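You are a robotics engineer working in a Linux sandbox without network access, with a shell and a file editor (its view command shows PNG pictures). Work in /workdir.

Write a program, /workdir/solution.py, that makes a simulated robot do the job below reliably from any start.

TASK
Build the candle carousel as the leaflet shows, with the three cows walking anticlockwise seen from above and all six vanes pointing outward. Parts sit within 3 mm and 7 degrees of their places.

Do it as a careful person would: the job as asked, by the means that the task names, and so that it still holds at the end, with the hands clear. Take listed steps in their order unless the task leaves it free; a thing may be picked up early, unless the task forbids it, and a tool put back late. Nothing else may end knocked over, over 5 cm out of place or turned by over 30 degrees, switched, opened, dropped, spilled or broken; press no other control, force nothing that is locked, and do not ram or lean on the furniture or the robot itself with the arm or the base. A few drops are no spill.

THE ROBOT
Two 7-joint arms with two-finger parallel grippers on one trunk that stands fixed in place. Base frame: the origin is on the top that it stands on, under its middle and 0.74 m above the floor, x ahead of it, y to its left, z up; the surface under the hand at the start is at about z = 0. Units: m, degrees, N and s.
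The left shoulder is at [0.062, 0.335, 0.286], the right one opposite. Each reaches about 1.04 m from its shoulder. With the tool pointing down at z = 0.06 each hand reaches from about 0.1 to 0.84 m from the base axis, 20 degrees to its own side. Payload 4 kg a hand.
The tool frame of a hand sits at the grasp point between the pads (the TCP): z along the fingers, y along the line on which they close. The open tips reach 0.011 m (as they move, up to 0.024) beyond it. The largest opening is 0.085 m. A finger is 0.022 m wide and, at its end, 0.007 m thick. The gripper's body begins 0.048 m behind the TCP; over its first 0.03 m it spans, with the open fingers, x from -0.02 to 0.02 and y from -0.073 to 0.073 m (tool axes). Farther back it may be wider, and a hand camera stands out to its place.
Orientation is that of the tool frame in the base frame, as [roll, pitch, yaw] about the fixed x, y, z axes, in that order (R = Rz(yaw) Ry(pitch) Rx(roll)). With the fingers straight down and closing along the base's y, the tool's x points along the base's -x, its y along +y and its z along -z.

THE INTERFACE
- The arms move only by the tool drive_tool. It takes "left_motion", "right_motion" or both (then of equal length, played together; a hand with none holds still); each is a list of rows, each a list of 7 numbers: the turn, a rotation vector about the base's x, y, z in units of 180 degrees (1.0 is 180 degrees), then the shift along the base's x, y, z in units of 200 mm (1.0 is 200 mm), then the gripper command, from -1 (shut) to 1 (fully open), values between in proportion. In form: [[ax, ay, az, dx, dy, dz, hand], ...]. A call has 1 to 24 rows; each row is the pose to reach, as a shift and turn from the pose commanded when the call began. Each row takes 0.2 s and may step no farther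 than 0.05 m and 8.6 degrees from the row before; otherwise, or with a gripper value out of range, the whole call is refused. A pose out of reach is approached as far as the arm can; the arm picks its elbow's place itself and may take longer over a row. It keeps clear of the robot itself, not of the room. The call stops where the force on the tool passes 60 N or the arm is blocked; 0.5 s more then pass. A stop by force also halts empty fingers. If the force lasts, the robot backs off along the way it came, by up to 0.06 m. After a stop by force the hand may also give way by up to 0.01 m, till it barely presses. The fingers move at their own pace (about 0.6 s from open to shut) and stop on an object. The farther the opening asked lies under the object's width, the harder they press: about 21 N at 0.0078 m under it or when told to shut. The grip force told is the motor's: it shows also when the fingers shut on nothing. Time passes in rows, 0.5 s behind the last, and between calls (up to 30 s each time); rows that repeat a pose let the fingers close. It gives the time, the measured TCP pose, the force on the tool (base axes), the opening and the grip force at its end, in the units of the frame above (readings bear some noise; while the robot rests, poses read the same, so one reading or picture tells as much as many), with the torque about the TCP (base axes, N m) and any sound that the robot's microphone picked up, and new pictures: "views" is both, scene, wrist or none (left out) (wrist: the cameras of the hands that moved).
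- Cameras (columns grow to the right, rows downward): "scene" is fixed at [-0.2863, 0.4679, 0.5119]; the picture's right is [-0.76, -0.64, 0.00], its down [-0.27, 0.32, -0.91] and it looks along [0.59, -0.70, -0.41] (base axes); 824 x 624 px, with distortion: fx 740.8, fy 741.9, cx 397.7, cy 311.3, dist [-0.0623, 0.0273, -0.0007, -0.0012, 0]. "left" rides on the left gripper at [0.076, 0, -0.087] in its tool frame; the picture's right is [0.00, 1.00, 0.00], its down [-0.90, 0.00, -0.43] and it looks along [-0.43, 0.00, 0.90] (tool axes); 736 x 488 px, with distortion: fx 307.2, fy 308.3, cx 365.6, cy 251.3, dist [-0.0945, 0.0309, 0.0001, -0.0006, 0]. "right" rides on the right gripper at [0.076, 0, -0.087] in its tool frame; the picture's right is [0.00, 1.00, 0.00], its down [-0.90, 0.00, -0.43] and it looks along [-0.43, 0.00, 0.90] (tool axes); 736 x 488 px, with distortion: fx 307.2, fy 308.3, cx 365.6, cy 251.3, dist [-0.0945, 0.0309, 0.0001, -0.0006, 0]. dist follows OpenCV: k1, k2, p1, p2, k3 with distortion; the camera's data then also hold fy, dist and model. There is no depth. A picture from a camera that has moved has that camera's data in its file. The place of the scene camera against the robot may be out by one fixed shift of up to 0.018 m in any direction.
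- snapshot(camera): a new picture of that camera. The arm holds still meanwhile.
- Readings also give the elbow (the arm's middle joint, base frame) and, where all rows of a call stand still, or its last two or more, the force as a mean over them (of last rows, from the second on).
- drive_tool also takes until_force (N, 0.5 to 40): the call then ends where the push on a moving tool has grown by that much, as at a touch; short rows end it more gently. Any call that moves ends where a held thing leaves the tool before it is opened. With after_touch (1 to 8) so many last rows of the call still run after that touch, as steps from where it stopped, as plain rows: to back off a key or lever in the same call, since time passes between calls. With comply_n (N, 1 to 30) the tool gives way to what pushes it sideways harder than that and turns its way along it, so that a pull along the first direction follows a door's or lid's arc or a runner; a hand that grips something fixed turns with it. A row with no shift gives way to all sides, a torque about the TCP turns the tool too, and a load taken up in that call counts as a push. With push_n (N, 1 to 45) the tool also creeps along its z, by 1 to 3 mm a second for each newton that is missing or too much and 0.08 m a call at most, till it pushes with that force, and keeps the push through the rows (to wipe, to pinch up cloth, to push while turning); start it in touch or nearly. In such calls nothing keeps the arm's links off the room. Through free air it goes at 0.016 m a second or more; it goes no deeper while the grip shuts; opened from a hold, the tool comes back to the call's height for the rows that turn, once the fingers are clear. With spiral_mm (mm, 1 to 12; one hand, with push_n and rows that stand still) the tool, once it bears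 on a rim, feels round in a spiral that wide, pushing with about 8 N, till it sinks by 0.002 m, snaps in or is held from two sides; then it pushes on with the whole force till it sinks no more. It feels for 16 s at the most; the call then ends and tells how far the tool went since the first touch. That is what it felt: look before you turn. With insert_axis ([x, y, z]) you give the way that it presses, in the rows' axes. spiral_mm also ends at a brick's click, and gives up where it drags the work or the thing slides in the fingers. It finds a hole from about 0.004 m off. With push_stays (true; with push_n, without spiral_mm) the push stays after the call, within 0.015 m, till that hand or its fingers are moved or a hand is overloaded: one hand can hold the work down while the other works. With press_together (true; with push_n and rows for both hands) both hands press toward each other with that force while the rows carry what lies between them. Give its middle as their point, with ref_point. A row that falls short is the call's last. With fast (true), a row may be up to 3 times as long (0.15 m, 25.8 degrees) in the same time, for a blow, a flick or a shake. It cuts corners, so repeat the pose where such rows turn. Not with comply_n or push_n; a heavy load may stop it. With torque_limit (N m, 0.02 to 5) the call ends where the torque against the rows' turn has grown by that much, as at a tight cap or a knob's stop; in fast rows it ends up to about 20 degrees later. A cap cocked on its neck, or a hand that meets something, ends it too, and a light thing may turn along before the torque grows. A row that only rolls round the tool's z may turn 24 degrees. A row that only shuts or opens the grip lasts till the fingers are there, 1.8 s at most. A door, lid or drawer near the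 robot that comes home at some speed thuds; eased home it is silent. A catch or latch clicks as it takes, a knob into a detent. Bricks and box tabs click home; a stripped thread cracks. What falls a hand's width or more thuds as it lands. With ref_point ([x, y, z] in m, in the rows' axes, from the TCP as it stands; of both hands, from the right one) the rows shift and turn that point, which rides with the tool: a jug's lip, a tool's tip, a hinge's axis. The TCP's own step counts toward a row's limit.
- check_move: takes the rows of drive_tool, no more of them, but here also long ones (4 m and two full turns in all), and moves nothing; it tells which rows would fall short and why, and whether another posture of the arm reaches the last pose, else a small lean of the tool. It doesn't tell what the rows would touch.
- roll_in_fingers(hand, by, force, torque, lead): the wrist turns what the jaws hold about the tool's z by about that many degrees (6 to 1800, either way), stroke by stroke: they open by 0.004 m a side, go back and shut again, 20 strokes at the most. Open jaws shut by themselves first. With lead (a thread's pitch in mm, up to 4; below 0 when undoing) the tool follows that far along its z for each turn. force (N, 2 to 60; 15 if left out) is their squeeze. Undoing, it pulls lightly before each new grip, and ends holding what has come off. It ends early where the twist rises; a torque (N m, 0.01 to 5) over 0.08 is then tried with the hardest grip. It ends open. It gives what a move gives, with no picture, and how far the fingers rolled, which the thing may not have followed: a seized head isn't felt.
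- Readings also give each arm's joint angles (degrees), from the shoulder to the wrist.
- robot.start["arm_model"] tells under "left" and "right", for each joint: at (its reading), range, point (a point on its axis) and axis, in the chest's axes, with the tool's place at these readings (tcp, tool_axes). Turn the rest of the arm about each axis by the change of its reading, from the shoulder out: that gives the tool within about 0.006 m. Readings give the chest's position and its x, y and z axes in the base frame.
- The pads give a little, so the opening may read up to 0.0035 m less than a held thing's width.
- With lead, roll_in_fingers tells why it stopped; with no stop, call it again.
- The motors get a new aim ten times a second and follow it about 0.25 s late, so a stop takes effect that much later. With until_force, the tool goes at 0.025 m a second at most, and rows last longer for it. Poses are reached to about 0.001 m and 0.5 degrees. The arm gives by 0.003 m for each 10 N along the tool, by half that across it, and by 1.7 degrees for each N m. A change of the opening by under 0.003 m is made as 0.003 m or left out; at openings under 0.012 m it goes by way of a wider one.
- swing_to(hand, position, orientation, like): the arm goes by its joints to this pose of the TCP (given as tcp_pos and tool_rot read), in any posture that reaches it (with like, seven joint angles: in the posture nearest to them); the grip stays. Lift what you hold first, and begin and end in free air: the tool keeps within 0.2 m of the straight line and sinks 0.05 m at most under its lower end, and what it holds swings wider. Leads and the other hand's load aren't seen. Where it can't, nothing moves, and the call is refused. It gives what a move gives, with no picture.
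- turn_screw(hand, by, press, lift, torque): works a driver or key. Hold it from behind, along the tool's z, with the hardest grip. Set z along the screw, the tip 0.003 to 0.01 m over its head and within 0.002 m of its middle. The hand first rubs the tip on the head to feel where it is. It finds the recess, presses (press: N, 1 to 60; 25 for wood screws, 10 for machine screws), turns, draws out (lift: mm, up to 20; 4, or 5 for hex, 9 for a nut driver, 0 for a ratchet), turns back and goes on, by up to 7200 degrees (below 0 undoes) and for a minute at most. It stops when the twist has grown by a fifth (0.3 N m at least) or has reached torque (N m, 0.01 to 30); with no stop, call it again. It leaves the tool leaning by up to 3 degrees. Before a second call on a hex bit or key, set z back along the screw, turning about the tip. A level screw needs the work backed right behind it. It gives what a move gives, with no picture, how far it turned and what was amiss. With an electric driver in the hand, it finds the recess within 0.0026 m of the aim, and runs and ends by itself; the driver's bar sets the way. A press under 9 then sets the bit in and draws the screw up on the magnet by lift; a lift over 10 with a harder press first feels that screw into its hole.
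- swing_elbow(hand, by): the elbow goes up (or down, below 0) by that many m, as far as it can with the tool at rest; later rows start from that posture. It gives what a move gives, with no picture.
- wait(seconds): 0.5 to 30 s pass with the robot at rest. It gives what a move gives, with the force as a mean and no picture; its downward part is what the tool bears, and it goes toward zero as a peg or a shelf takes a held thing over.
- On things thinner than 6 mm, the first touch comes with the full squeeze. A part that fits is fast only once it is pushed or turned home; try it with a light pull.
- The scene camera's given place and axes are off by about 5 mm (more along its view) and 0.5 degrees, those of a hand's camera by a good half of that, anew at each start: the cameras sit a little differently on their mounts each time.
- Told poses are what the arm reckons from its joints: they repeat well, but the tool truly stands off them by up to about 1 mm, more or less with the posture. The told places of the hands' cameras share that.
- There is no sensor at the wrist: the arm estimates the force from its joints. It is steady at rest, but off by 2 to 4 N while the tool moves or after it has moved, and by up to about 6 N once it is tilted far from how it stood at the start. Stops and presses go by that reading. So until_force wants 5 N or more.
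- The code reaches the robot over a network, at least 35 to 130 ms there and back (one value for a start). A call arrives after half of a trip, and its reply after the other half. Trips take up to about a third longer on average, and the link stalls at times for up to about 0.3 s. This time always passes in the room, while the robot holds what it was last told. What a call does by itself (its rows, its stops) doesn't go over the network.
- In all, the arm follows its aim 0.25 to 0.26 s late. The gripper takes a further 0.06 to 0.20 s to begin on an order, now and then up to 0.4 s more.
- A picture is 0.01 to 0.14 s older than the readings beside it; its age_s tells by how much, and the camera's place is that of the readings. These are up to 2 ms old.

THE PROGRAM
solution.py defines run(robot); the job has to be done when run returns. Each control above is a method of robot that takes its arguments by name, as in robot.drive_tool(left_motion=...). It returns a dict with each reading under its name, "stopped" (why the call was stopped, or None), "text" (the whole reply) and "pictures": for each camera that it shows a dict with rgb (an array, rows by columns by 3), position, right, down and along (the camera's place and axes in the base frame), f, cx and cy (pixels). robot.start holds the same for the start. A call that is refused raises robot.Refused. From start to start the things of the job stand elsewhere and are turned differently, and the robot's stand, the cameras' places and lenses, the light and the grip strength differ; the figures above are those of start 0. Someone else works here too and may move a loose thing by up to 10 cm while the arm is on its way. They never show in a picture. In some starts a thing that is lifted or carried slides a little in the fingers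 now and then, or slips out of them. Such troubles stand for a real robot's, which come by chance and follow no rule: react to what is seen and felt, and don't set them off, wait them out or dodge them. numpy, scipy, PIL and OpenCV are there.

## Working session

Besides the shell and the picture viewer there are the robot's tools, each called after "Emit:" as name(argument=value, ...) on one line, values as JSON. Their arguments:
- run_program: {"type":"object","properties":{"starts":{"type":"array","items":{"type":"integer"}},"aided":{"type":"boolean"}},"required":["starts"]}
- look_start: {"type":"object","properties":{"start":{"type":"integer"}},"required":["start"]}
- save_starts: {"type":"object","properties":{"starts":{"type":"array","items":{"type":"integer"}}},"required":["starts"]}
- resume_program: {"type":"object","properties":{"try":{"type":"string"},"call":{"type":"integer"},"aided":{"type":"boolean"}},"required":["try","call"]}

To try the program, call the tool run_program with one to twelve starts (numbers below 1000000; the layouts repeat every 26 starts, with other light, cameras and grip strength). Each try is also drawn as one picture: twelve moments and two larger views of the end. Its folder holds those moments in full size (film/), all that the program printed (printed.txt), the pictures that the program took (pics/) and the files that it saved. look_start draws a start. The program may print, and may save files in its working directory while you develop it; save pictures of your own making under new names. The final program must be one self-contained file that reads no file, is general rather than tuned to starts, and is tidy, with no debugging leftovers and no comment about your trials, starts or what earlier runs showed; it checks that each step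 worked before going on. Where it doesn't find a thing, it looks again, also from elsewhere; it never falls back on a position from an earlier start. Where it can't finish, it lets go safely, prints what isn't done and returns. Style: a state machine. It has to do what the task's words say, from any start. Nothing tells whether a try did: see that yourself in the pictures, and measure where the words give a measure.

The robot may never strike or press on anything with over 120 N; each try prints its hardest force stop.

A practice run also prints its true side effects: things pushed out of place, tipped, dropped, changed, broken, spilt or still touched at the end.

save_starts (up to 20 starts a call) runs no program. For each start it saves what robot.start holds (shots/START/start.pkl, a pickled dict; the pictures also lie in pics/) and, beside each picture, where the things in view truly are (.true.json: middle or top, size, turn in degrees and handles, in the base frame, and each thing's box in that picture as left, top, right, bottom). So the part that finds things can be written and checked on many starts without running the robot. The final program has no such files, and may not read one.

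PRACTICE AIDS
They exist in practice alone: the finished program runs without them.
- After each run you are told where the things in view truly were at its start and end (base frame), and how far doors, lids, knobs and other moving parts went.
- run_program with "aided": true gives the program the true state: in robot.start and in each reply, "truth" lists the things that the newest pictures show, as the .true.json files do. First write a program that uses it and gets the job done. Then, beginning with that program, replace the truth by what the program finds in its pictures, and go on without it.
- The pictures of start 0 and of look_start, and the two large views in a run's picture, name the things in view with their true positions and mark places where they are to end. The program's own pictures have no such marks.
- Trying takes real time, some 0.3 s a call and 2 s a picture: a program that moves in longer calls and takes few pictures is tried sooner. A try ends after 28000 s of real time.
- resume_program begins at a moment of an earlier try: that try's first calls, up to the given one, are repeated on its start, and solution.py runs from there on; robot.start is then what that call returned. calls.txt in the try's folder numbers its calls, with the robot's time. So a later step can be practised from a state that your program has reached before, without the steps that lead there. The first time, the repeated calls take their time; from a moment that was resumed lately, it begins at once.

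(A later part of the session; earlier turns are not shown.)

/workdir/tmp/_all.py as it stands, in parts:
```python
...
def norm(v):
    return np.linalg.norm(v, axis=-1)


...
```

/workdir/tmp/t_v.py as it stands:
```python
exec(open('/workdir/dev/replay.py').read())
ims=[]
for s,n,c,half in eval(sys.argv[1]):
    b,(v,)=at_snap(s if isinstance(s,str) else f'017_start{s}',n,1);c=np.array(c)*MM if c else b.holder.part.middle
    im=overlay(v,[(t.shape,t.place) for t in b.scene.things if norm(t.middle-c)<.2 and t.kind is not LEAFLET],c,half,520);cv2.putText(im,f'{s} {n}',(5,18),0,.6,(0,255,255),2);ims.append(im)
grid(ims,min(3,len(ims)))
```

View /workdir/tmp/ends.png

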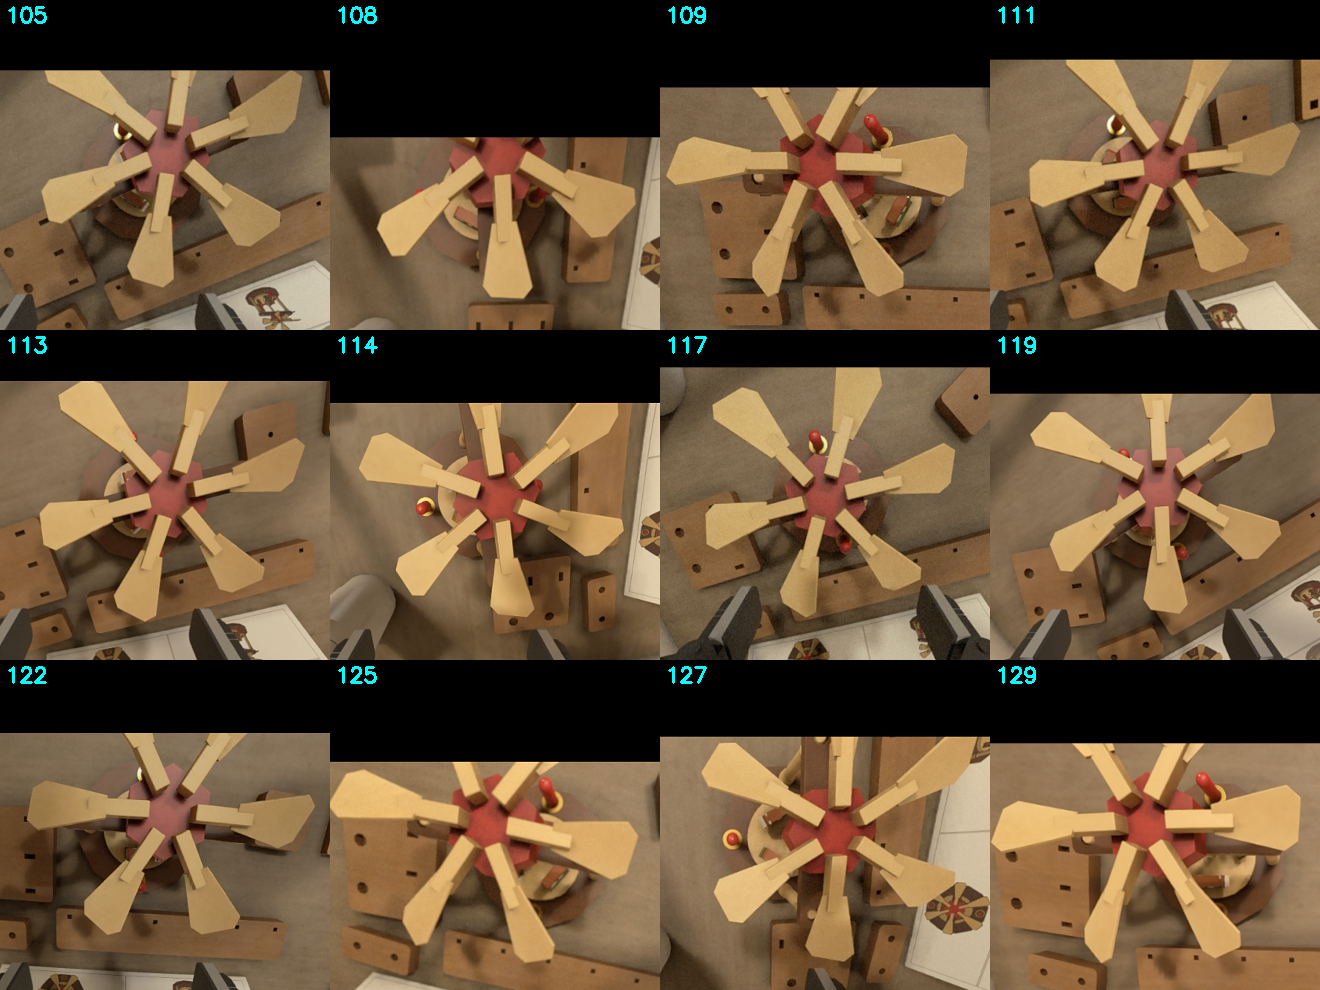

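View /workdir/runs/020_start125/film.png

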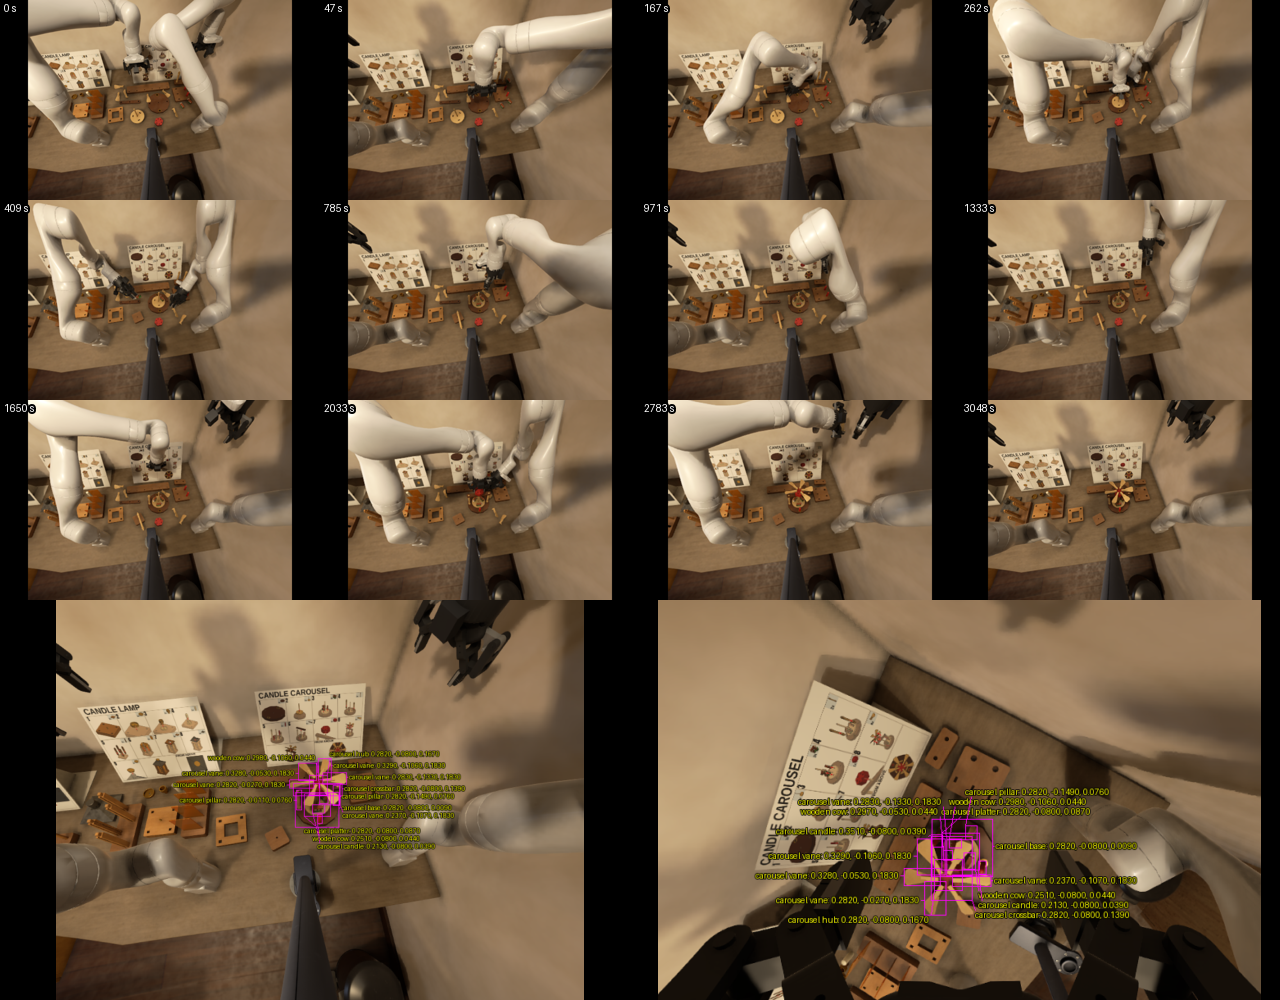

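```bash
cd /workdir && grep -v step runs/020_start125/log.txt | sed -n '/^\[3[0-9][0-9] /,/^\[414 /p' | tail -32 | cut -c1-220; echo ...; grep -v step runs/020_start125/log.txt | sed -n '/^\[765 /,/^\[8[5-9][0-9] /p' | head -14 | cut -c1-220; echo ...; grep -v step runs/020_start125/log.txt | sed -n '/^\[12[0-9][0-9] /,/^\[1260 /p' | head -22 | cut -c1-330
```

```text
[304 530s 847r]   measure 1 pillar (-0.1 -0.1 0.4 / -0.1 0.2 0.2) s0.82/c0.22
[304 530s 847r] LAY_DOWN 
[308 544s 876r]   measure 1 pillar (0.9 -0.4 -0.3 / -0.0 -0.1 0.3) s0.86/c-0.35
[322 556s 886r]   sight pillar (-9.5 25.3 6.3 / 23.7 6.7 5.0) s0.76/c0.49
[322 556s 886r] CHOOSE 
[322 556s 889r] PICK right cow at [ 450.35 -371.08   20.07] up[ 0.03 -0.01  1.  ] cost 4.53 w42 o56 z[ 0.    0.26 -0.97] x[0.   0.97 0.26] tip[ 2.35  1.55 16.3 ]
[327 569s 896r]   sight cow (-0.8 0.0 1.2 / 2.4 1.4 0.4) s0.79/c0.69 s0.69/c0.31
[331 576s 900r] EXAMINE 
[332 576s 901r]   measure 1 cow (0.8 -0.5 0.0 / -1.7 -0.1 -1.0) s0.68/c0.56
[332 576s 902r] CARRY seat 3 cost 3.70 w42 o56 z[-0.01  0.29 -0.96] x[-0.01  0.96  0.29] tip[ 1.89  1.77 16.44]
[341 602s 926r]   measure 2 cow (-0.4 0.0 0.2 / -0.4 0.1 -0.1) s0.67/c0.01 parent (-0.4 0.2 -0.5 / 0.0 -0.0 0.1) s0.82 | off (0.2 -0.4 29.2 / -0.4 -0.0 -0.2)
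[342 604s 927r] INSERT 
[344 604s 932r]   measure 2 cow (-0.1 0.2 0.4 / 0.0 0.2 -0.3) s0.68/c0.06 parent (-0.0 -0.1 0.3 / 0.0 -0.0 -0.2) s0.83 | off (0.1 0.6 16.8 / 0.1 0.1 -0.2)
[347 606s 936r]    fine 2 cow (0.0 -0.0 -0.1 / -0.4 -0.1 0.2) s0.68/c0.00 parent (0.3 0.2 -0.1 / -0.0 0.0 0.3) s0.83 | off (-0.4 -0.1 13.6 / -0.3 -0.0 -0.2)
[350 608s 939r]    fine 2 cow (0.3 -0.0 0.1 / 0.2 0.1 -0.1) s0.69/c0.00 parent (-0.2 -0.2 -0.1 / -0.0 -0.0 -0.1) s0.82 | off (-0.3 -0.1 13.0 / -0.1 0.1 0.3)
[363 618s 946r]   ENTER cow 0 [0. 0. 0.] IN (0.1 -0.4 0.4 / 0.0 0.1 0.3)
[363 618s 946r] SQUARE_UP 
[363 618s 946r] RELEASE 
[367 621s 950r]   measure 2 cow (-0.6 0.5 0.3 / 0.0 -0.2 0.1) s0.73/c0.53 parent (-0.1 0.0 -0.0 / -0.0 0.0 -0.2) s0.81 | off (-0.3 0.1 0.7 / 0.1 -0.1 0.6)
[367 621s 950r] CHOOSE 
[367 621s 962r] PICK right pillar at [ 454.15 -265.09   82.19] up[ 0. -0.  1.] cost 0.58 w18 o32 z[ 0.  0. -1.] x[-0.87 -0.5   0.  ] tip[ 0.  0. 95.]
[375 642s 973r]   sight pillar (-0.2 0.5 0.2 / -0.0 -0.1 -0.5) s0.85/c0.85
[379 648s 976r] EXAMINE 
[380 648s 978r]   measure 1 pillar (-0.1 0.2 0.4 / -0.3 -0.2 0.2) s0.82/c0.55
[380 648s 979r] CARRY seat 5 cost 0.30 w17 o32 z[-0.    0.01 -1.  ] x[-0.87 -0.5   0.  ] tip[ 0.78 -0.35 94.42]
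[388 670s 1003r]   measure 2 pillar (-0.5 -0.8 0.4 / -0.1 0.3 0.7) s0.76/c0.20 parent (-0.5 0.3 -0.2 / 0.1 0.1 -0.0) s0.93 | off (-0.5 -0.8 60.5 / -0.2 0.3 0.6)
[389 673s 1005r] INSERT 
[391 673s 1012r]   measure 2 pillar (-0.1 -0.3 0.4 / -0.0 0.0 -0.3) s0.80/c0.58 parent (0.1 -0.1 0.0 / 0.1 -0.0 0.0) s0.92 | off (-0.2 -0.4 18.6 / 0.1 0.1 -0.1)
[394 675s 1016r]    fine 2 pillar (-0.2 -0.3 0.0 / -0.1 0.0 0.0) s0.81/c0.00 parent (-0.2 0.1 -0.0 / 0.0 -0.0 0.0) s0.93 | off (0.2 0.2 15.5 / -0.2 -0.1 -0.0)
[410 688s 1026r]   ENTER pillar 0 [0. 0. 0.] IN (-0.7 0.0 0.3 / -0.2 -0.0 -0.1)
[410 688s 1026r] RELEASE 
[414 691s 1033r]   measure 2 pillar (0.8 0.3 -0.4 / -0.1 -0.0 -0.8) s0.73/c0.65 parent (0.0 -0.2 0.0 / -0.0 0.0 0.0) s0.92 | off (0.1 0.1 -0.1 / -0.2 -0.0 -1.0)
...
[765 1487s 1752r] CHOOSE 
[765 1487s 1752r] TROUBLE no pillar was found
[765 1487s 1752r] RECOVER 
[765 1487s 1752r] SURVEY 
[817 1633s 1885r] CHOOSE 
[817 1633s 1900r] DRAG left vane at [ 363.16 -151.05    9.78] way [-12.5  -21.65   0.  ] cost 4.03 z[-0.  0. -1.]
[820 1656s 1914r]   sight vane (0.7 0.2 -0.3 / -0.2 -0.8 0.0) s0.81/c0.93 s0.75/c0.91 s0.73/c0.88
[832 1669s 1924r]   sight vane (-7.2 2.2 0.9 / -0.5 -0.4 0.1) s0.82/c0.92 s0.78/c0.90 s0.76/c0.89
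[832 1669s 1924r] CHOOSE 
[832 1669s 1964r] PICK right pillar at [146.62  68.71  32.35] up[-0.42 -0.91 -0.03] cost 5.90 w14 o28 z[ 0.5   0.87 -0.  ] x[0. 0. 1.] tip[ 2.    3.46 57.5 ]
[839 1700s 1980r]   sight pillar (0.0 0.3 0.2 / -0.5 0.6 0.4) s0.80/c0.96
[843 1707s 1984r] EXAMINE 
[844 1707s 1985r]   measure 1 pillar (0.7 -0.4 0.0 / 0.6 -0.5 -0.1) s0.74/c0.76
[844 1707s 1992r] PASS_ON cost 3.48 w18 o32 z[ 0.  0. -1.] x[-0. -1.  0.] tip[ 0.  0. 95.]
...
[1203 2153s 2619r]   measure 2 vane (1.2 -0.9 -0.0 / 0.0 6.0 0.1) s0.84/c0.59 parent (-0.2 0.3 -0.3 / 2.1 -0.9 -0.2) s0.93 | off (0.3 -0.2 0.8 / 0.0 3.8 0.1)
[1203 2153s 2619r] CHOOSE 
[1203 2153s 2654r] PICK right vane at [ 353.   -166.44    9.29] up[-0.02  0.3  -0.95] cost 8.88 w10 o24 z[-0.  0.  1.] x[1. 0. 0.] tip[9.25 0.   6.75]
[1208 2177s 2667r]   sight vane (-0.6 -0.1 0.3 / -0.2 0.1 0.1) s0.83/c0.87 s0.78/c0.85 s0.77/c0.82
[1212 2184s 2671r] EXAMINE 
[1213 2184s 2671r]   measure 1 vane (0.3 0.9 0.1 / 0.2 -0.1 -0.2) s0.79/c0.70
[1213 2184s 2674r] PASS_ON cost 7.50 w2 o16 z[-1.  0.  0.] x[0.   0.88 0.47] tip[55.   0.  10.2]
[1222 2210s 2696r]   measure 2 vane (0.7 -1.1 0.3 / 0.1 1.4 0.2) s0.83/c0.69
[1225 2213s 2701r]   measure 2 vane (0.4 -0.3 -0.3 / -0.2 0.1 -0.1) s0.85/c0.61
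[1229 2220s 2705r] EXAMINE 
[1230 2220s 2706r]   measure 1 vane (1.1 0.5 1.0 / 0.3 0.6 -0.6) s0.80/c0.84
[1230 2220s 2709r] PASS_ON cost 3.97 w10 o24 z[-0.26  0.   -0.97] x[ 0.97  0.   -0.26] tip[6.12 0.   5.77]
[1232 2229s 2718r]   REFUSED swing_to {'hand': 'left', 'position': [0.5551537897347946, 0.3447748741482517, 0.20140075265038426], 'like': [-7.3810601132868525, 15.332248634798693, -3.219747533464993, 126.87722850223888, 81.55644907564005, -3.670660503420053, -21.784208013939967], 'orientation': [-147.2072336068293, -21.607792748
[1239 2241s 2731r]   measure 2 vane (41.5 -38.1 -20.3 / 0.2 -30.3 57.3) s0.89/c0.90 s0.43/c-0.59 s0.89/c0.90
[1240 2246s 2735r]   STOPPED drive_tool stopped in row 14 (right hand): the arm was blocked (upper arm on something outside); the commanded pose is now the measured one  
[1241 2247s 2736r]   STOPPED drive_tool stopped in row 3 (right hand): the arm was blocked (upper arm on something outside); the commanded pose is now the measured one  
[1241 2247s 2736r] TROUBLE the right hand met something
[1241 2247s 2736r] RECOVER 
[1242 2248s 2737r]   STOPPED drive_tool stopped in row 3 (right hand): the arm was blocked (upper arm on something outside); the commanded pose is now the measured one  
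[1242 2248s 2737r] TROUBLE the right hand was stopped as it left
[1242 2248s 2737r] RECOVER 
[1244 2251s 2739r] EXAMINE 
```

```bash
cd /workdir && sed -n 1,200p src/h_arm.py
```

```text
# ------------------------------------------------------------------ one arm

class Trouble(Exception):
    """A step did not go as planned."""


SWIVELS = np.arange(-75, 76, 15)
JOINT_COST = np.array([1.0, 1.0, 0.7, 0.7, 0.4, 0.5, 0.25])
LONGEST_SWING = np.radians([50, 45, 60, 55, 90, 80, 130])


class Arm:
    """Postures, routes and moves of one arm, kept clear of the solids it is given."""

    def __init__(self, link, side):
        self.link, self.side = link, side
        start = link.reading
        chest = pose(np.array(start["chest axes"]).T, start["chest position"])
        self.kin = Kinematics(start["arm_model"][side], chest)
        p, axes = self.kin.points, self.kin.axes
        self.column = rod(p[0] * [1, 1, 0], p[1], 0.055) + rod(p[1] - 0.01 * Z, p[1], 0.075)
        self.columns = self.column + self.column.at(shift(-2 * p[0, 1] * Y))
        self.limbs = join([rod(p[1] + 0.05 * Z, p[3], 0.056),
                           rod(p[3] - 0.028 * axes[3], p[3] + 0.028 * axes[3], 0.056),
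                           rod(p[3], p[5], 0.049),
                           rod(p[5] - 0.025 * axes[5], p[5] + 0.025 * axes[5], 0.046),
                           rod(p[5], p[5] + 0.07 * Z, 0.052)])
        self.limb_links = [1, 2, 3, 4, 5]
        self.aim = self.tool
        self.opening = OPEN
        self.load = Solids()

    def read(self, name):
        return np.array(self.link.reading[f"{self.side}_{name}"], float)

    @property
    def tool(self):
        return pose(Rotation.from_euler("xyz", self.read("tool_rot"), degrees=True).as_matrix(), self.read("tcp_pos"))

    @property
    def joints(self):
        return np.radians(self.read("joint angles"))

    @property
    def width(self):
        return round(float(self.read("gripper_width")), 4)

    def hand(self, widest=OPEN):
        return hand_solids(min(max(self.width, self.opening), widest)) + self.load

    def moved(self):
        """Called after each move."""

    def solids(self, q=None, hand=None, margin=0.0):
        """The whole arm in a posture, as an obstacle for the other one."""
        links, tools = self.kin.forward((self.joints if q is None else q)[None])
        limbs = Solids(links[0, self.limb_links] @ self.limbs.poses, self.limbs.halves, self.limbs.radii)
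        return (self.column + limbs).grown(margin) + (self.hand() if hand is None else hand).at(tools[0])

    def limb_gaps(self, q, world, cap=0.05):
        """Clearance of the links from the world, and of the hand from the shoulders."""
        links, tools = self.kin.forward(q)
        gaps = gaps_of(links[:, self.limb_links] @ self.limbs.poses, self.limbs, world, cap)
        gaps = np.minimum(gaps, clearance(PALM, tools, self.columns, cap))
        upper_arm = np.linalg.inv(links[:, 1]) @ tools
        return np.minimum(gaps, clearance(PALM, upper_arm, self.limbs.only([0]), cap))

    def postures(self, target, world, near=None):
        """Postures that reach a pose with the links clear, and their costs, the best first."""
        q = self.kin.guesses(target, SWIVELS)
        q = q[self.kin.room(q) > 0.08]
        if len(q):
            q, reached = self.kin.solve(target, q, 3)
            q = q[reached & (self.kin.room(q) > 0.12)]
        if not len(q):
            return q, np.zeros(0)
        gaps = self.limb_gaps(q, world)
        elbow = self.kin.shoulder[2] + self.kin.upper * np.cos(q[:, 1])
        cost = (0.25 * np.abs(q - (self.joints if near is None else near)) @ JOINT_COST
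                + 30 * (0.05 - gaps) + 4 * np.maximum(0.45 - self.kin.room(q), 0)
                + 4 * np.maximum(0.58 - elbow, 0) + 3 * np.maximum(0.35 - np.abs(q[:, 5]), 0)
                + 3 * np.maximum(0.4 - q[:, 3], 0) + 0.6 * (q[:, 1] < 0))
        order = [i for i in np.argsort(cost) if gaps[i] > 0.015]
        return q[order], cost[order]

    def follow(self, q, targets, world):
        """The posture after straight moves through these poses, or None if a limit or solid is in the way."""
        here, trace = self.kin.tool_at(q), [q]
        for target in targets:
            distance, angle = difference(here, target)
            count = math.ceil(max(distance / 0.04, angle / 12, 1e-3))
            for k in range(1, count + 1):
                q, reached = self.kin.solve(between(here, target, k / count), q[None], 3)
                q = q[0]
                if not reached[0] or self.kin.room(q) < 0.07:
                    return None
                trace.append(q)
            here = target
        return q if self.limb_gaps(np.array(trace), world).min() > 0.012 else None

    def gaps_along(self, q, world, hand):
        """How much room a posture leaves; the links are thicker than they need be, so theirs counts for more."""
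        tools = self.kin.forward(q)[1]
        return np.minimum(self.limb_gaps(q, world, 0.02) + 0.01, clearance(hand, tools, world + self.column, 0.03))

    def route(self, goal, world, opening=OPEN, seed=0):
        """Postures to pass on a free way to the goal posture, with the fingers no wider than so, or None."""
        start, hand, random = self.joints, self.hand(opening), np.random.default_rng(seed)
        ends = np.array([start, goal])
        end_gaps = self.gaps_along(ends, world, hand)
        if end_gaps[1] < 0:
            return None
        end_gaps = np.minimum(end_gaps, 0.02) - np.clip(end_gaps / 2, MM, 4 * MM)

        def free(a, b):
            q = np.linspace(a, b, int(np.abs(b - a).max() / 0.035) + 2)
            away = np.abs(q[:, None] - ends).max(2)
            wanted = np.minimum(0.025, (end_gaps + 0.05 * away).min(1))
            return all((self.gaps_along(q[k::4], world, hand) > wanted[k::4]).all() for k in (2, 0, 1, 3) if k < len(q))

        if free(start, goal):
            return [goal]
        trees = [[(start, None)], [(goal, None)]]
        for tree in trees:
            root = tree[0][0]
            tool = self.kin.tool_at(root)
            for way, step in itertools.product((unit(self.kin.shoulder * [0, 1, 0] - tool[:3, 3] + 0.4 * Z), -tool[:3, 2], Z), (0.05, 0.11, 0.2)):
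                q, reached = self.kin.solve(shift(step * way) @ tool, root[None], 6)
                node = min(tree, key=lambda n: np.abs(n[0] - q[0]) @ JOINT_COST)
                if reached[0] and self.kin.room(q[0]) > 0.05 and free(node[0], q[0]):
                    tree.append((q[0], node))
        pairs = sorted(itertools.product(*trees), key=lambda pair: self.length(self.joined(*pair)))
        meeting = next((pair for pair in pairs[1:] if free(pair[0][0], pair[1][0])), None)
        for attempt in range(0 if meeting else 900):
            grow, other = trees[attempt % 2], trees[1 - attempt % 2]
            wish = start + random.random() * (goal - start) + random.normal(0, min(0.25 + attempt / 500, 0.9), 7)
            wish = np.clip(wish, *(self.kin.limits + [0.1, -0.1]).T)
            node = min(grow, key=lambda n: np.abs(n[0] - wish) @ JOINT_COST)
            step = node[0] + (wish - node[0]) * min(1, 0.6 / np.abs(wish - node[0]).max())
            if free(node[0], step):
                grow.append((step, node))
                near = min(other, key=lambda n: np.abs(n[0] - step) @ JOINT_COST)
                if free(step, near[0]):
                    meeting = (near, grow[-1]) if attempt % 2 else (grow[-1], near)
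                    break
        return meeting and self.shortened(self.shortened(self.joined(*meeting)[::-1], free)[::-1], free)[1:]

    @staticmethod
    def joined(first, second):
        """The postures from the root of one tree by way of two nodes to the root of the other."""
        def branch(node):
            return [node[0]] + (branch(node[1]) if node[1] else [])
        return branch(first)[::-1] + branch(second)

    @staticmethod
    def length(path):
        return norm(np.diff(path, axis=0) * JOINT_COST).sum()

    @staticmethod
    def shortened(path, free):
        """The path with its corners cut."""
        path = [q for a, b in zip(path, path[1:]) for q in np.linspace(a, b, 3, endpoint=False)] + path[-1:]
        kept, i = path[:1], 0
        while i < len(path) - 1:
            i = next(j for j in range(len(path) - 1, i, -1) if j <= i - i % 3 + 3 or free(path[i], path[j]))
            kept.append(path[i])
        return kept

    def swing(self, q):
        """Go straight in joint space, in pieces so short that the arm has no call to seek a way of its own."""
        tools = self.kin.forward(np.linspace(self.joints, q, 9))[1][:, :3, 3]
        short = ((np.abs(q - self.joints) < LONGEST_SWING).all() and norm(tools - np.linspace(tools[0], tools[-1], 9)).max() < 0.1
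                 and tools[:, 2].min() > min(tools[0, 2], tools[-1, 2]) - 0.025)
        target = self.kin.tool_at(q)
        if short:
            try:
                self.link.call("swing_to", hand=self.side, position=target[:3, 3].tolist(), like=np.degrees(q).tolist(),
                               orientation=Rotation.from_matrix(target[:3, :3]).as_euler("xyz", degrees=True).tolist())
            except Trouble:
                short = np.abs(q - self.joints).max() < 0.2
                if short:
                    self.slide(target)
        if not short:
            self.swing((self.joints + q) / 2)
            return self.swing(q)
        elbows = apply(self.kin.forward(q[None])[0][0, 2], self.kin.points[3]), self.read("elbow")
        astray = self.link.reading["stopped"] or difference(self.tool, target)[0] > 0.01 or math.dist(*elbows) > 0.04
        self.aim = self.tool if astray else target
        self.moved()
        if astray:
            raise Trouble(f"the {self.side} arm did not get where it was sent")

    def travel(self, goal, world):
        path = next(filter(None, (self.route(goal, world, seed=seed) for seed in range(4))), None)
        if path is None:
            raise Trouble(f"the {self.side} arm has no free way")
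        for q in path:
            self.swing(q)
```

```bash
cd /workdir && export OPENBLAS_NUM_THREADS=1 && grep -v step runs/020_start125/log.txt | sed -n '/^\[220 /,/^\[304 /p' | cut -c1-200 | tail -12; timeout 300 python3 tmp/t_v.py "[('020_start125',308,None,.12),('020_start125',322,(160,75,25),.12),('020_start125',420,(160,75,25),.10),('020_start125',601,(160,75,25),.10),('019_start88',440,(249,12,25),.10),('020_start125',1239,None,.12)]"; grep -l "pillar ASIDE" runs/0*/log.txt
```

```text
[269 483s 784r]   measure 2 cow (-0.4 -0.2 0.1 / -0.2 0.1 0.1) s0.76/c0.61 parent (0.2 0.1 0.2 / -0.1 -0.0 0.1) s0.89 | off (0.0 -0.5 16.3 / -0.3 0.1 0.0)
[272 485s 787r]    fine 2 cow (0.5 -0.2 -0.2 / -0.2 -0.3 -0.1) s0.75/c0.00 parent (-0.2 -0.2 -0.2 / 0.0 -0.0 -0.0) s0.88 | off (0.0 -0.4 13.6 / -0.5 -0.2 0.0)
[275 487s 790r]    fine 2 cow (-0.4 0.1 0.2 / 0.0 0.3 0.0) s0.75/c0.00 parent (0.3 0.1 0.1 / -0.0 0.0 0.0) s0.88 | off (-0.1 -0.0 13.6 / -0.1 0.4 0.1)
[288 497s 798r]   ENTER cow 0 [0. 0. 0.] IN (0.0 -0.3 0.6 / 0.1 0.2 -0.1)
[288 497s 798r] SQUARE_UP 
[288 497s 798r] RELEASE 
[292 500s 806r]   measure 2 cow (0.2 -0.1 0.4 / -0.3 -0.6 0.3) s0.79/c0.61 parent (-0.4 0.2 0.5 / 0.1 0.1 -0.1) s0.90 | off (0.1 0.0 0.4 / -0.1 -0.4 0.4)
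[292 500s 806r] CHOOSE 
[292 500s 830r] PICK right pillar ASIDE at [ 449.72 -321.05   82.09] up[ 0. -0.  1.] cost 0.36 w18 o32 z[ 0.  0. -1.] x[ 0.71 -0.71  0.  ] tip[ 0.  0. 95.]
[299 524s 842r]   sight pillar (-0.6 0.8 0.1 / 0.2 0.2 0.1) s0.81/c0.57
[303 530s 845r] EXAMINE 
[304 530s 847r]   measure 1 pillar (-0.1 -0.1 0.4 / -0.1 0.2 0.2) s0.82/c0.22
runs/017_start47/log.txt
runs/019_start88/log.txt
runs/020_start125/log.txt
```

View /workdir/tmp/m.png

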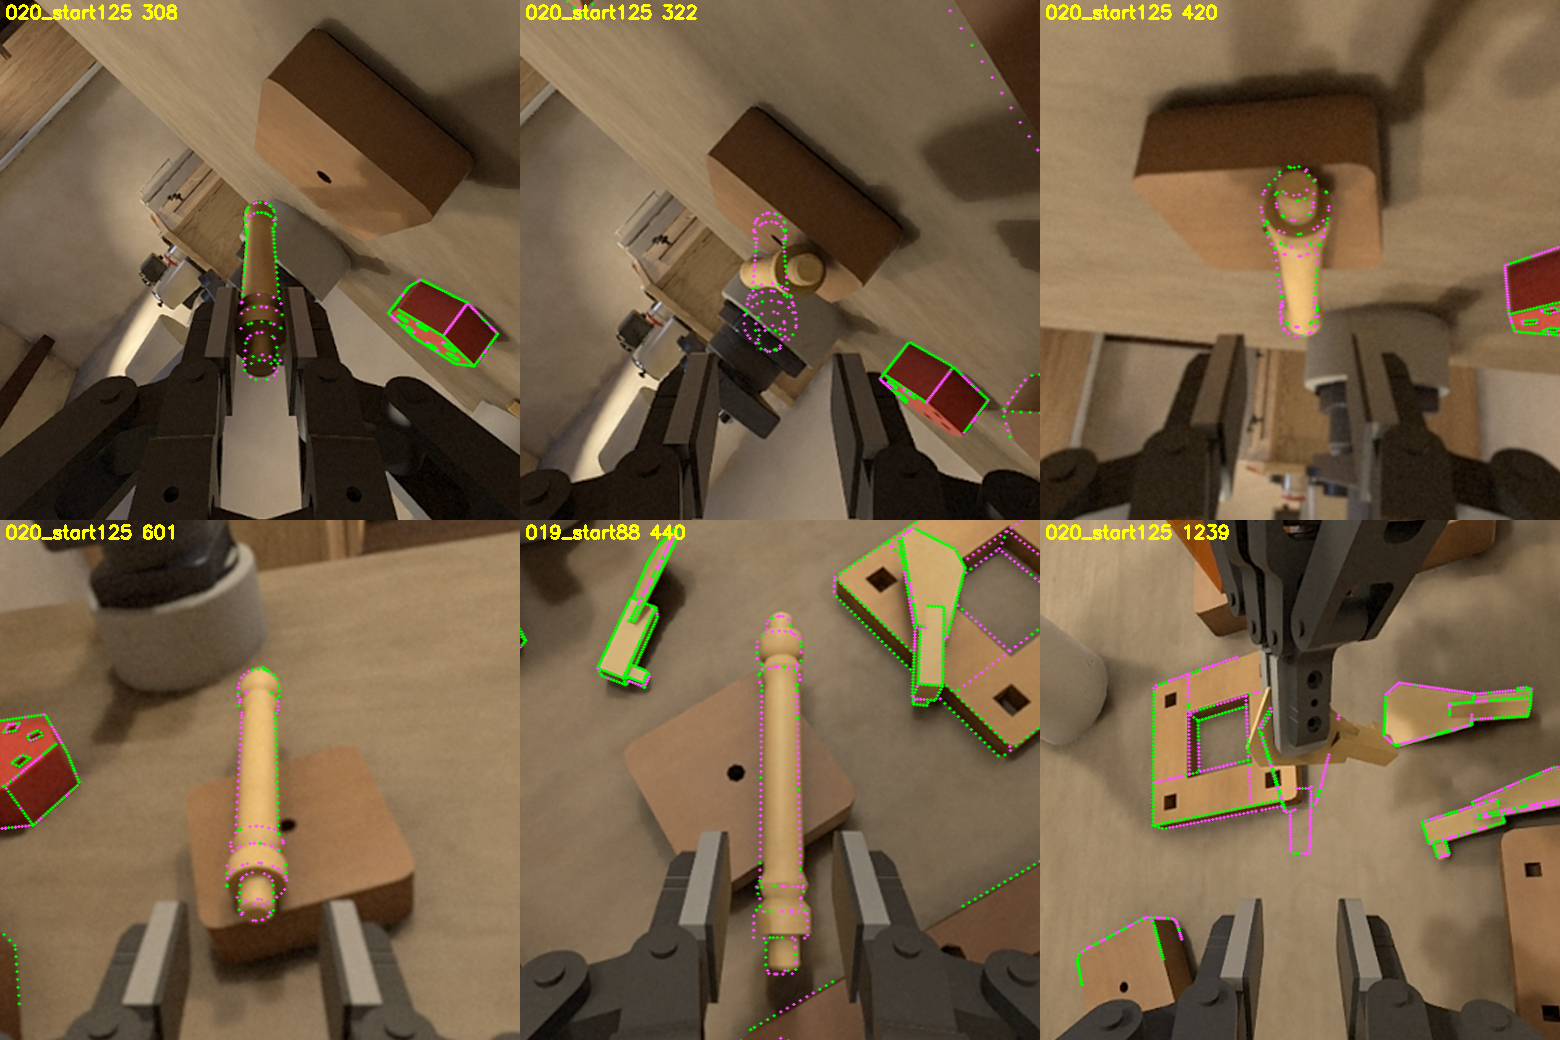

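```bash
cd /workdir && cat src/f_find.py | sed -n 1,135p; python3 - <<'EOF'
import glob,pickle,collections
F=('vane rack','candle tray','pillar tray','platter stand','lantern frame','pane rack')
for d in sorted(glob.glob('runs/0[12][089]_start*')):
    fs=sorted(glob.glob(d+'/state*.pkl'))
    if not fs or d[5:8] not in('018','019','020'): continue
    out=[];last=None
    for f in fs[1:]:
        s=pickle.load(open(f,'rb'));m=tuple(k for k in F if k not in [n for n,_ in s['things']])
        if m!=last and (m or last): out.append((s['n'],m))
        last=m
    if out: print(d[5:],int(d.split('start')[1])%26,out)
EOF
```

```text
# ------------------------------------------------------------------ finding things anywhere on the work top

CELL = 0.003
GRID = np.stack(np.meshgrid(np.arange(0, 0.69, CELL), np.arange(-0.63, 0.63, CELL), [0.0], indexing="ij"), -1)[:, :, 0]


def chart(views, paints, heights, known=()):
    """What the views say together for any of these paints, on level planes over the work top."""
    total, weight = np.zeros((2, len(heights), *GRID.shape[:2]), "f4")
    for view in views:
        found = evidence(view, paints, known, above=min(heights) + 6 * MM).max(0)
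        for k, z in enumerate(heights):
            pixels, depth = view.project(GRID + z * Z)
            way = view.pose[:3, 3] - z * Z - GRID
            share = way[..., 2] ** 2 / (way * way).sum(-1) * view.sees(pixels) * (depth > 0.05)
            total[k] += share * sample(found, pixels)
            weight[k] += share
    return total / (weight + 0.15)


def footprint(bodies, place, origin, size):
    """The cells of a chart that these convex bodies stand over."""
    cells = np.zeros(size, np.uint8)
    for points in bodies:
        corners = (apply(place, points)[:, 1::-1] - origin[1::-1]) / CELL
        cv2.fillConvexPoly(cells, cv2.convexHull(np.rint(16 * corners).astype(np.int32)), 1, shift=4)
    return cells


def peaks(scores, count, apart):
    """The highest cells of a stack of charts, no two of them near each other."""
    best, layers = scores.max(0), scores.argmax(0)
    for _ in range(count):
        cell = np.unravel_index(best.argmax(), best.shape)
        yield best[cell], layers[cell], GRID[cell]
        best = np.where(norm(GRID - GRID[cell]) < apart, -9, best)


def stamped(bodies, ground, headings, count=3, allowed=True):
    """The level places where the bodies' footprint lies best on a chart, with a rim that does not."""
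    half = int(max(norm(points[:, :2]).max() for points in bodies) / CELL) + 5
    scores = []
    for degrees in headings:
        inside = footprint(bodies, turn(Z, degrees), np.full(3, -half * CELL), (2 * half + 1,) * 2).astype("f4")
        rim = cv2.dilate(inside, np.ones((7, 7))) - inside
        stamp = (inside - 0.7 * rim) / (inside.sum() + 0.7 * rim.sum())
        scores.append(cv2.filter2D(ground, -1, stamp, borderType=cv2.BORDER_CONSTANT))
    return [(score, upright(point, headings[k])) for score, k, point in peaks(np.where(allowed, scores, -9), count, 0.015)]


def taken(known):
    cells = np.zeros(GRID.shape[:2], bool)
    for thing in known:
        if thing.shape.colours[0] in (DARK, BROWN, WHITE):
            cells |= footprint(thing.shape.pieces, thing.place, GRID[0, 0], cells.shape) > 0
    return cells


def find_wall(views):
    """The y of the wall on the right: a little before the work top's colour ends, as the wall's foot is shaded."""
    change = (chart(views, [WHITE], [0])[0] - chart(views, [TOP], [0])[0])[int(0.12 / CELL):int(0.42 / CELL)].mean(0)
    step = np.convolve(change, [-1] * 8 + [1] * 8, "same")
    ys = GRID[0, :, 1]
    return ys[np.where((ys > ys[8]) & (ys < -0.3), step, -99).argmax()] + 7 * MM


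def find_leaflets(views):
    """The carousel's leaflet, and the one to its left, of which the near end is in sight."""
    ground = (chart(views, [WHITE], [0])[0] - chart(views, [TOP], [0])[0]) / 2
    headings = np.arange(-6, 6.1)
    first = stamped([cuboid(0, 24, -210, 210, 0, 1)], ground, headings, 1)[0][1]
    beside = (GRID[..., 1] > first[1, 3] + 0.24) & (np.abs(GRID[..., 0] - first[0, 3]) < 0.06)
    end = stamped([cuboid(0, 24, 0, 120, 0, 1)], ground, headings, 1, beside)[0][1]
    return [Thing(LEAFLET, first), Thing(LEAFLET, end @ shift(0.21 * Y))]


def find_flat(kind, views, known):
    """A wooden thing that stands level on the work top."""
    top = [kind.shape.points[:, 2].max()]
    if kind is PANE_RACK:
        ground, allowed = -chart(views, [TOP], [0.01])[0], np.abs(GRID[..., 1] - 0.34) < 0.11
    else:
        own = [BROWN, LIGHT] if kind is FRAME else kind.shape.colours[:1]
        wood = (chart(views, own + [DARK, BROWN], top, known)[0] + chart(views, own, top, known)[0]) / 2
        ground, allowed = np.maximum(wood, chart(views, [LIGHT, RED, HIDE], top)[0] / 2 - 0.4), True
    headings = [0] if kind in (BASE, PANE_RACK) else np.arange(0, 360 / kind.symmetry, 3)
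    options = []
    for score, place in stamped(kind.shape.pieces, np.where(taken(known), -1, ground), headings, 1 if kind is BASE else 3, allowed):
        thing = Thing(kind, place)
        if kind is BASE:
            fit([thing], [standing(thing.place, 0.01, 4 * MM)], views, known, ROUGH[:2])
            find_turn([thing], views, known)
        fit([thing], [standing(thing.place, 3, 4 * MM)], views, known, ROUGH)
        thing.cover = 1.5 * score
        options.append(thing)
    return max(options, key=merit)


def find_turn(things, views, known):
    """Turn a nearly round thing about its axis till its holes, and the things in them, lie on those in the pictures."""
    views, axes = nearest_views(views, things[0].middle, 4), things[0].place
    half = 180 if things[1:] else 180 / things[0].kind.symmetry

    def turned(degrees):
        trial = [Thing(thing.kind, axes @ turn(Z, degrees) @ inverse(axes) @ thing.place) for thing in things]
        fit(trial, [Belief(thing.place, (0.01, 0.01, 3), 0.5 * MM, axes) for thing in trial], views, known, FINE[:2])
        return sum(thing.support for thing in trial) + 0.1 * len(things[1:]) * (degrees == 0), trial

    for thing, best in zip(things, max(map(turned, np.arange(-half, half, 5)), key=lambda option: option[0])[1]):
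        thing.place = best.place


def standing(place, degrees, metres):
    """The belief in a thing that can only slide and turn on what it stands on."""
    return Belief(place, (0.05, 0.05, degrees), (metres, metres, 0.1 * MM))


def anyhow(kind, point, metres):
    """The belief in a thing that lies in any way with its middle near a point."""
    return Belief(shift(point - kind.shape.middle), 120, metres, shift(point))


def nearest_views(views, point, count):
    views = [view for view in views if view.sees(view.project(point[None])[0])[0] and view.project(point)[1] > 0.05]
    return sorted(views, key=lambda view: norm(view.pose[:3, 3] - point))[:count]


def seeds(kind, views, known, heights, count, upright_only=False):
    """Points where unexplained paint of this kind is thickest."""
    size = 0.02 if kind is PLATTER else 0.004
    volume = chart(views, [HIDE, GREEN] if kind is COW else kind.shape.colours[:1], heights, known)
    volume = ndimage.gaussian_filter(volume.mean(0, keepdims=True) if upright_only else volume, (0, size / CELL, size / CELL))
    volume[:, taken(thing for thing in known if thing.kind is LEAFLET)] = -1
```

```bash
cd /workdir && export OPENBLAS_NUM_THREADS=1 && sed -n 135,200p src/f_find.py; python3 - <<'EOF'
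import glob,pickle,numpy as np
F=('vane rack','candle tray','pillar tray','platter stand','lantern frame')
for d in sorted(glob.glob('runs/0[12][089]_start*'),key=lambda d:int(d.split('start')[1])%26):
    fs=sorted(glob.glob(d+'/state*.pkl'))
    if not fs or d[5:8] not in('018','019','020'): continue
    out=[];last={}
    for f in fs[1:]:
        s=pickle.load(open(f,'rb'))
        for n,T in s['things']:
            if n in F:
                p=T[:2,3]*1e3
                if n=='platter stand' and n not in last or n in last and np.linalg.norm(p-last[n])>6: out.append(f"{s['n']}:{n.split()[1] if n!='platter stand' else ''}({p[0]:.0f},{p[1]:.0f})")
                last[n]=p
    print(int(d.split('start')[1])%26,d[5:],*out)
EOF
```

```text
    volume[:, taken(thing for thing in known if thing.kind is LEAFLET)] = -1
    volume[:, GRID[..., 1] > min([thing.place[1, 3] - 0.04 for thing in known if thing.kind is PANE_RACK] + [1])] = -1
    return [point + heights[k] * Z for score, k, point in peaks(volume, count, 0.025) if score > -0.6]


def hunches(kind, views, known):
    """Beliefs to try for a loose part: first as it usually stands, then lying in any way, at last high up."""
    if kind in (PILLAR, CANDLE):
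        heights = TRAY_TOP * MM + kind.shape.points[:, 2].max() * np.array([0.15, 0.4, 0.65, 0.9])
        for point in seeds(kind, views, known, heights, 3, True):
            yield Belief(shift((*point[:2], TRAY_TOP * MM)), (0.15, 0.15, 0.01), (3 * MM, 3 * MM, 0.2 * MM)), 100
    if kind is PLATTER:
        for point in seeds(kind, views, known, [0.02, 0.03, 0.04], 2):
            yield Belief(shift((*point[:2], 0.022)), (13, 13, 0.01), 6 * MM), 3000
            yield Belief(shift((*point[:2], 0.02)), (16, 16, 0.01), 5 * MM), 8000
            yield Belief(shift(point), 120, 10 * MM), 6000
        return
    for heights, count in (((0.006, 0.018, 0.03, 0.045), 4), (np.arange(0.06, 0.2, 0.015), 2)):
        for point in seeds(kind, views, known, heights, count):
            yield anyhow(kind, point, 0.3 * kind.shape.radius), 3000


def convincing(thing):
    return thing is not None and thing.support > (0.7 if thing.kind is PLATTER else 0.55) and merit(thing) > 0


def merit(thing):
    """How much better a thing fits than a wrong guess would. No candle stands on its tip."""
    if thing is None or thing.kind is CANDLE and thing.place[2, 2] < -0.8:
        return -9
    return thing.cover + thing.support - {COW: 1.0, CANDLE: 1.0, CROSSBAR: 1.1}.get(thing.kind, 1.3)


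def find_loose(kind, views, known):
    """One more part of this kind that rests on something, or None."""
    best, ground = None, join([TABLE] + [thing.solids() for thing in known if thing.kind not in (LEAFLET, PANE_RACK)])
    for belief, tries in hunches(kind, views, known):
        thing = recognise(kind, belief, nearest_views(views, apply(belief.place, kind.shape.middle), 6), known, tries)
        if thing and kind is PLATTER:
            find_turn([thing], views, known)
            track([thing], [Belief(thing.place, 2, 2.5 * MM)], nearest_views(views, thing.place[:3, 3], 8), known)
        if thing and clearance(kind.solids, thing.place, ground)[0] < 15 * MM:
            best = max(best, thing, key=merit)
        if convincing(best):
            return best
    return best if merit(best) > -0.3 else None


CALIBRATION = ((16, 7), (12, 5), (8, 4), (6, 3), (4, 2))


def calibrate(things, views, known, stages):
    """Fit things and cameras together, which tells how the cameras sit on the hands."""
    beliefs = [standing(thing.place, 3, 3 * MM) if thing.shape.colours[0] in (DARK, BROWN) else Belief(thing.place, 0.2 if not thing.kind.symmetry else 3, MM)
               for thing in things]
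    others = [thing for thing in known if thing not in things and thing.kind is not LEAFLET]
    fit(things, beliefs, views, others, stages, loose_lenses=True)
    fit(things, beliefs, views, others, FINE, views, True)
0 019_start78 51:(237,123)
1 019_start79 51:(240,110)
1 020_start105 53:(241,110)
2 018_start54 51:(240,110)
3 018_start55 52:(243,33)
4 020_start108 52:(296,595)
4 018_start56 54:(190,60)
5 019_start83 51:(346,617) 1515:(147,87)
5 020_start109 52:(152,89)
6 019_start84 52:(240,61)
7 018_start59 51:(239,110)
7 020_start111 50:(240,111)
8 019_start86 51:(240,110)
9 019_start87 51:(240,111)
9 020_start113 51:(240,110)
10 020_start114 52:(274,440) 628:(235,-0)
10 019_start88 51:(274,440) 497:(236,-0)
11 019_start89 47:(231,140)
12 018_start64 48:(204,145)
13 018_start65 52:(208,91)
13 020_start117 53:(209,90)
14 018_start66 52:(212,107)
15 018_start67 50:(179,128)
15 020_start119 51:(179,128)
16 019_start94 51:(257,113)
17 018_start69 50:(272,135)
18 020_start122 51:(252,114)
18 018_start70 47:(253,112)
19 018_start71 51:(132,5)
20 018_start72 51:(240,111)
21 020_start125 53:(344,626) 765:(168,83)
22 019_start74 53:(345,623) 1130:(133,121)
23 020_start127 52:(340,540)
24 019_start76 50:(240,111)
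25 019_start77 51:(161,122)
25 020_start129 52:(161,121)
```

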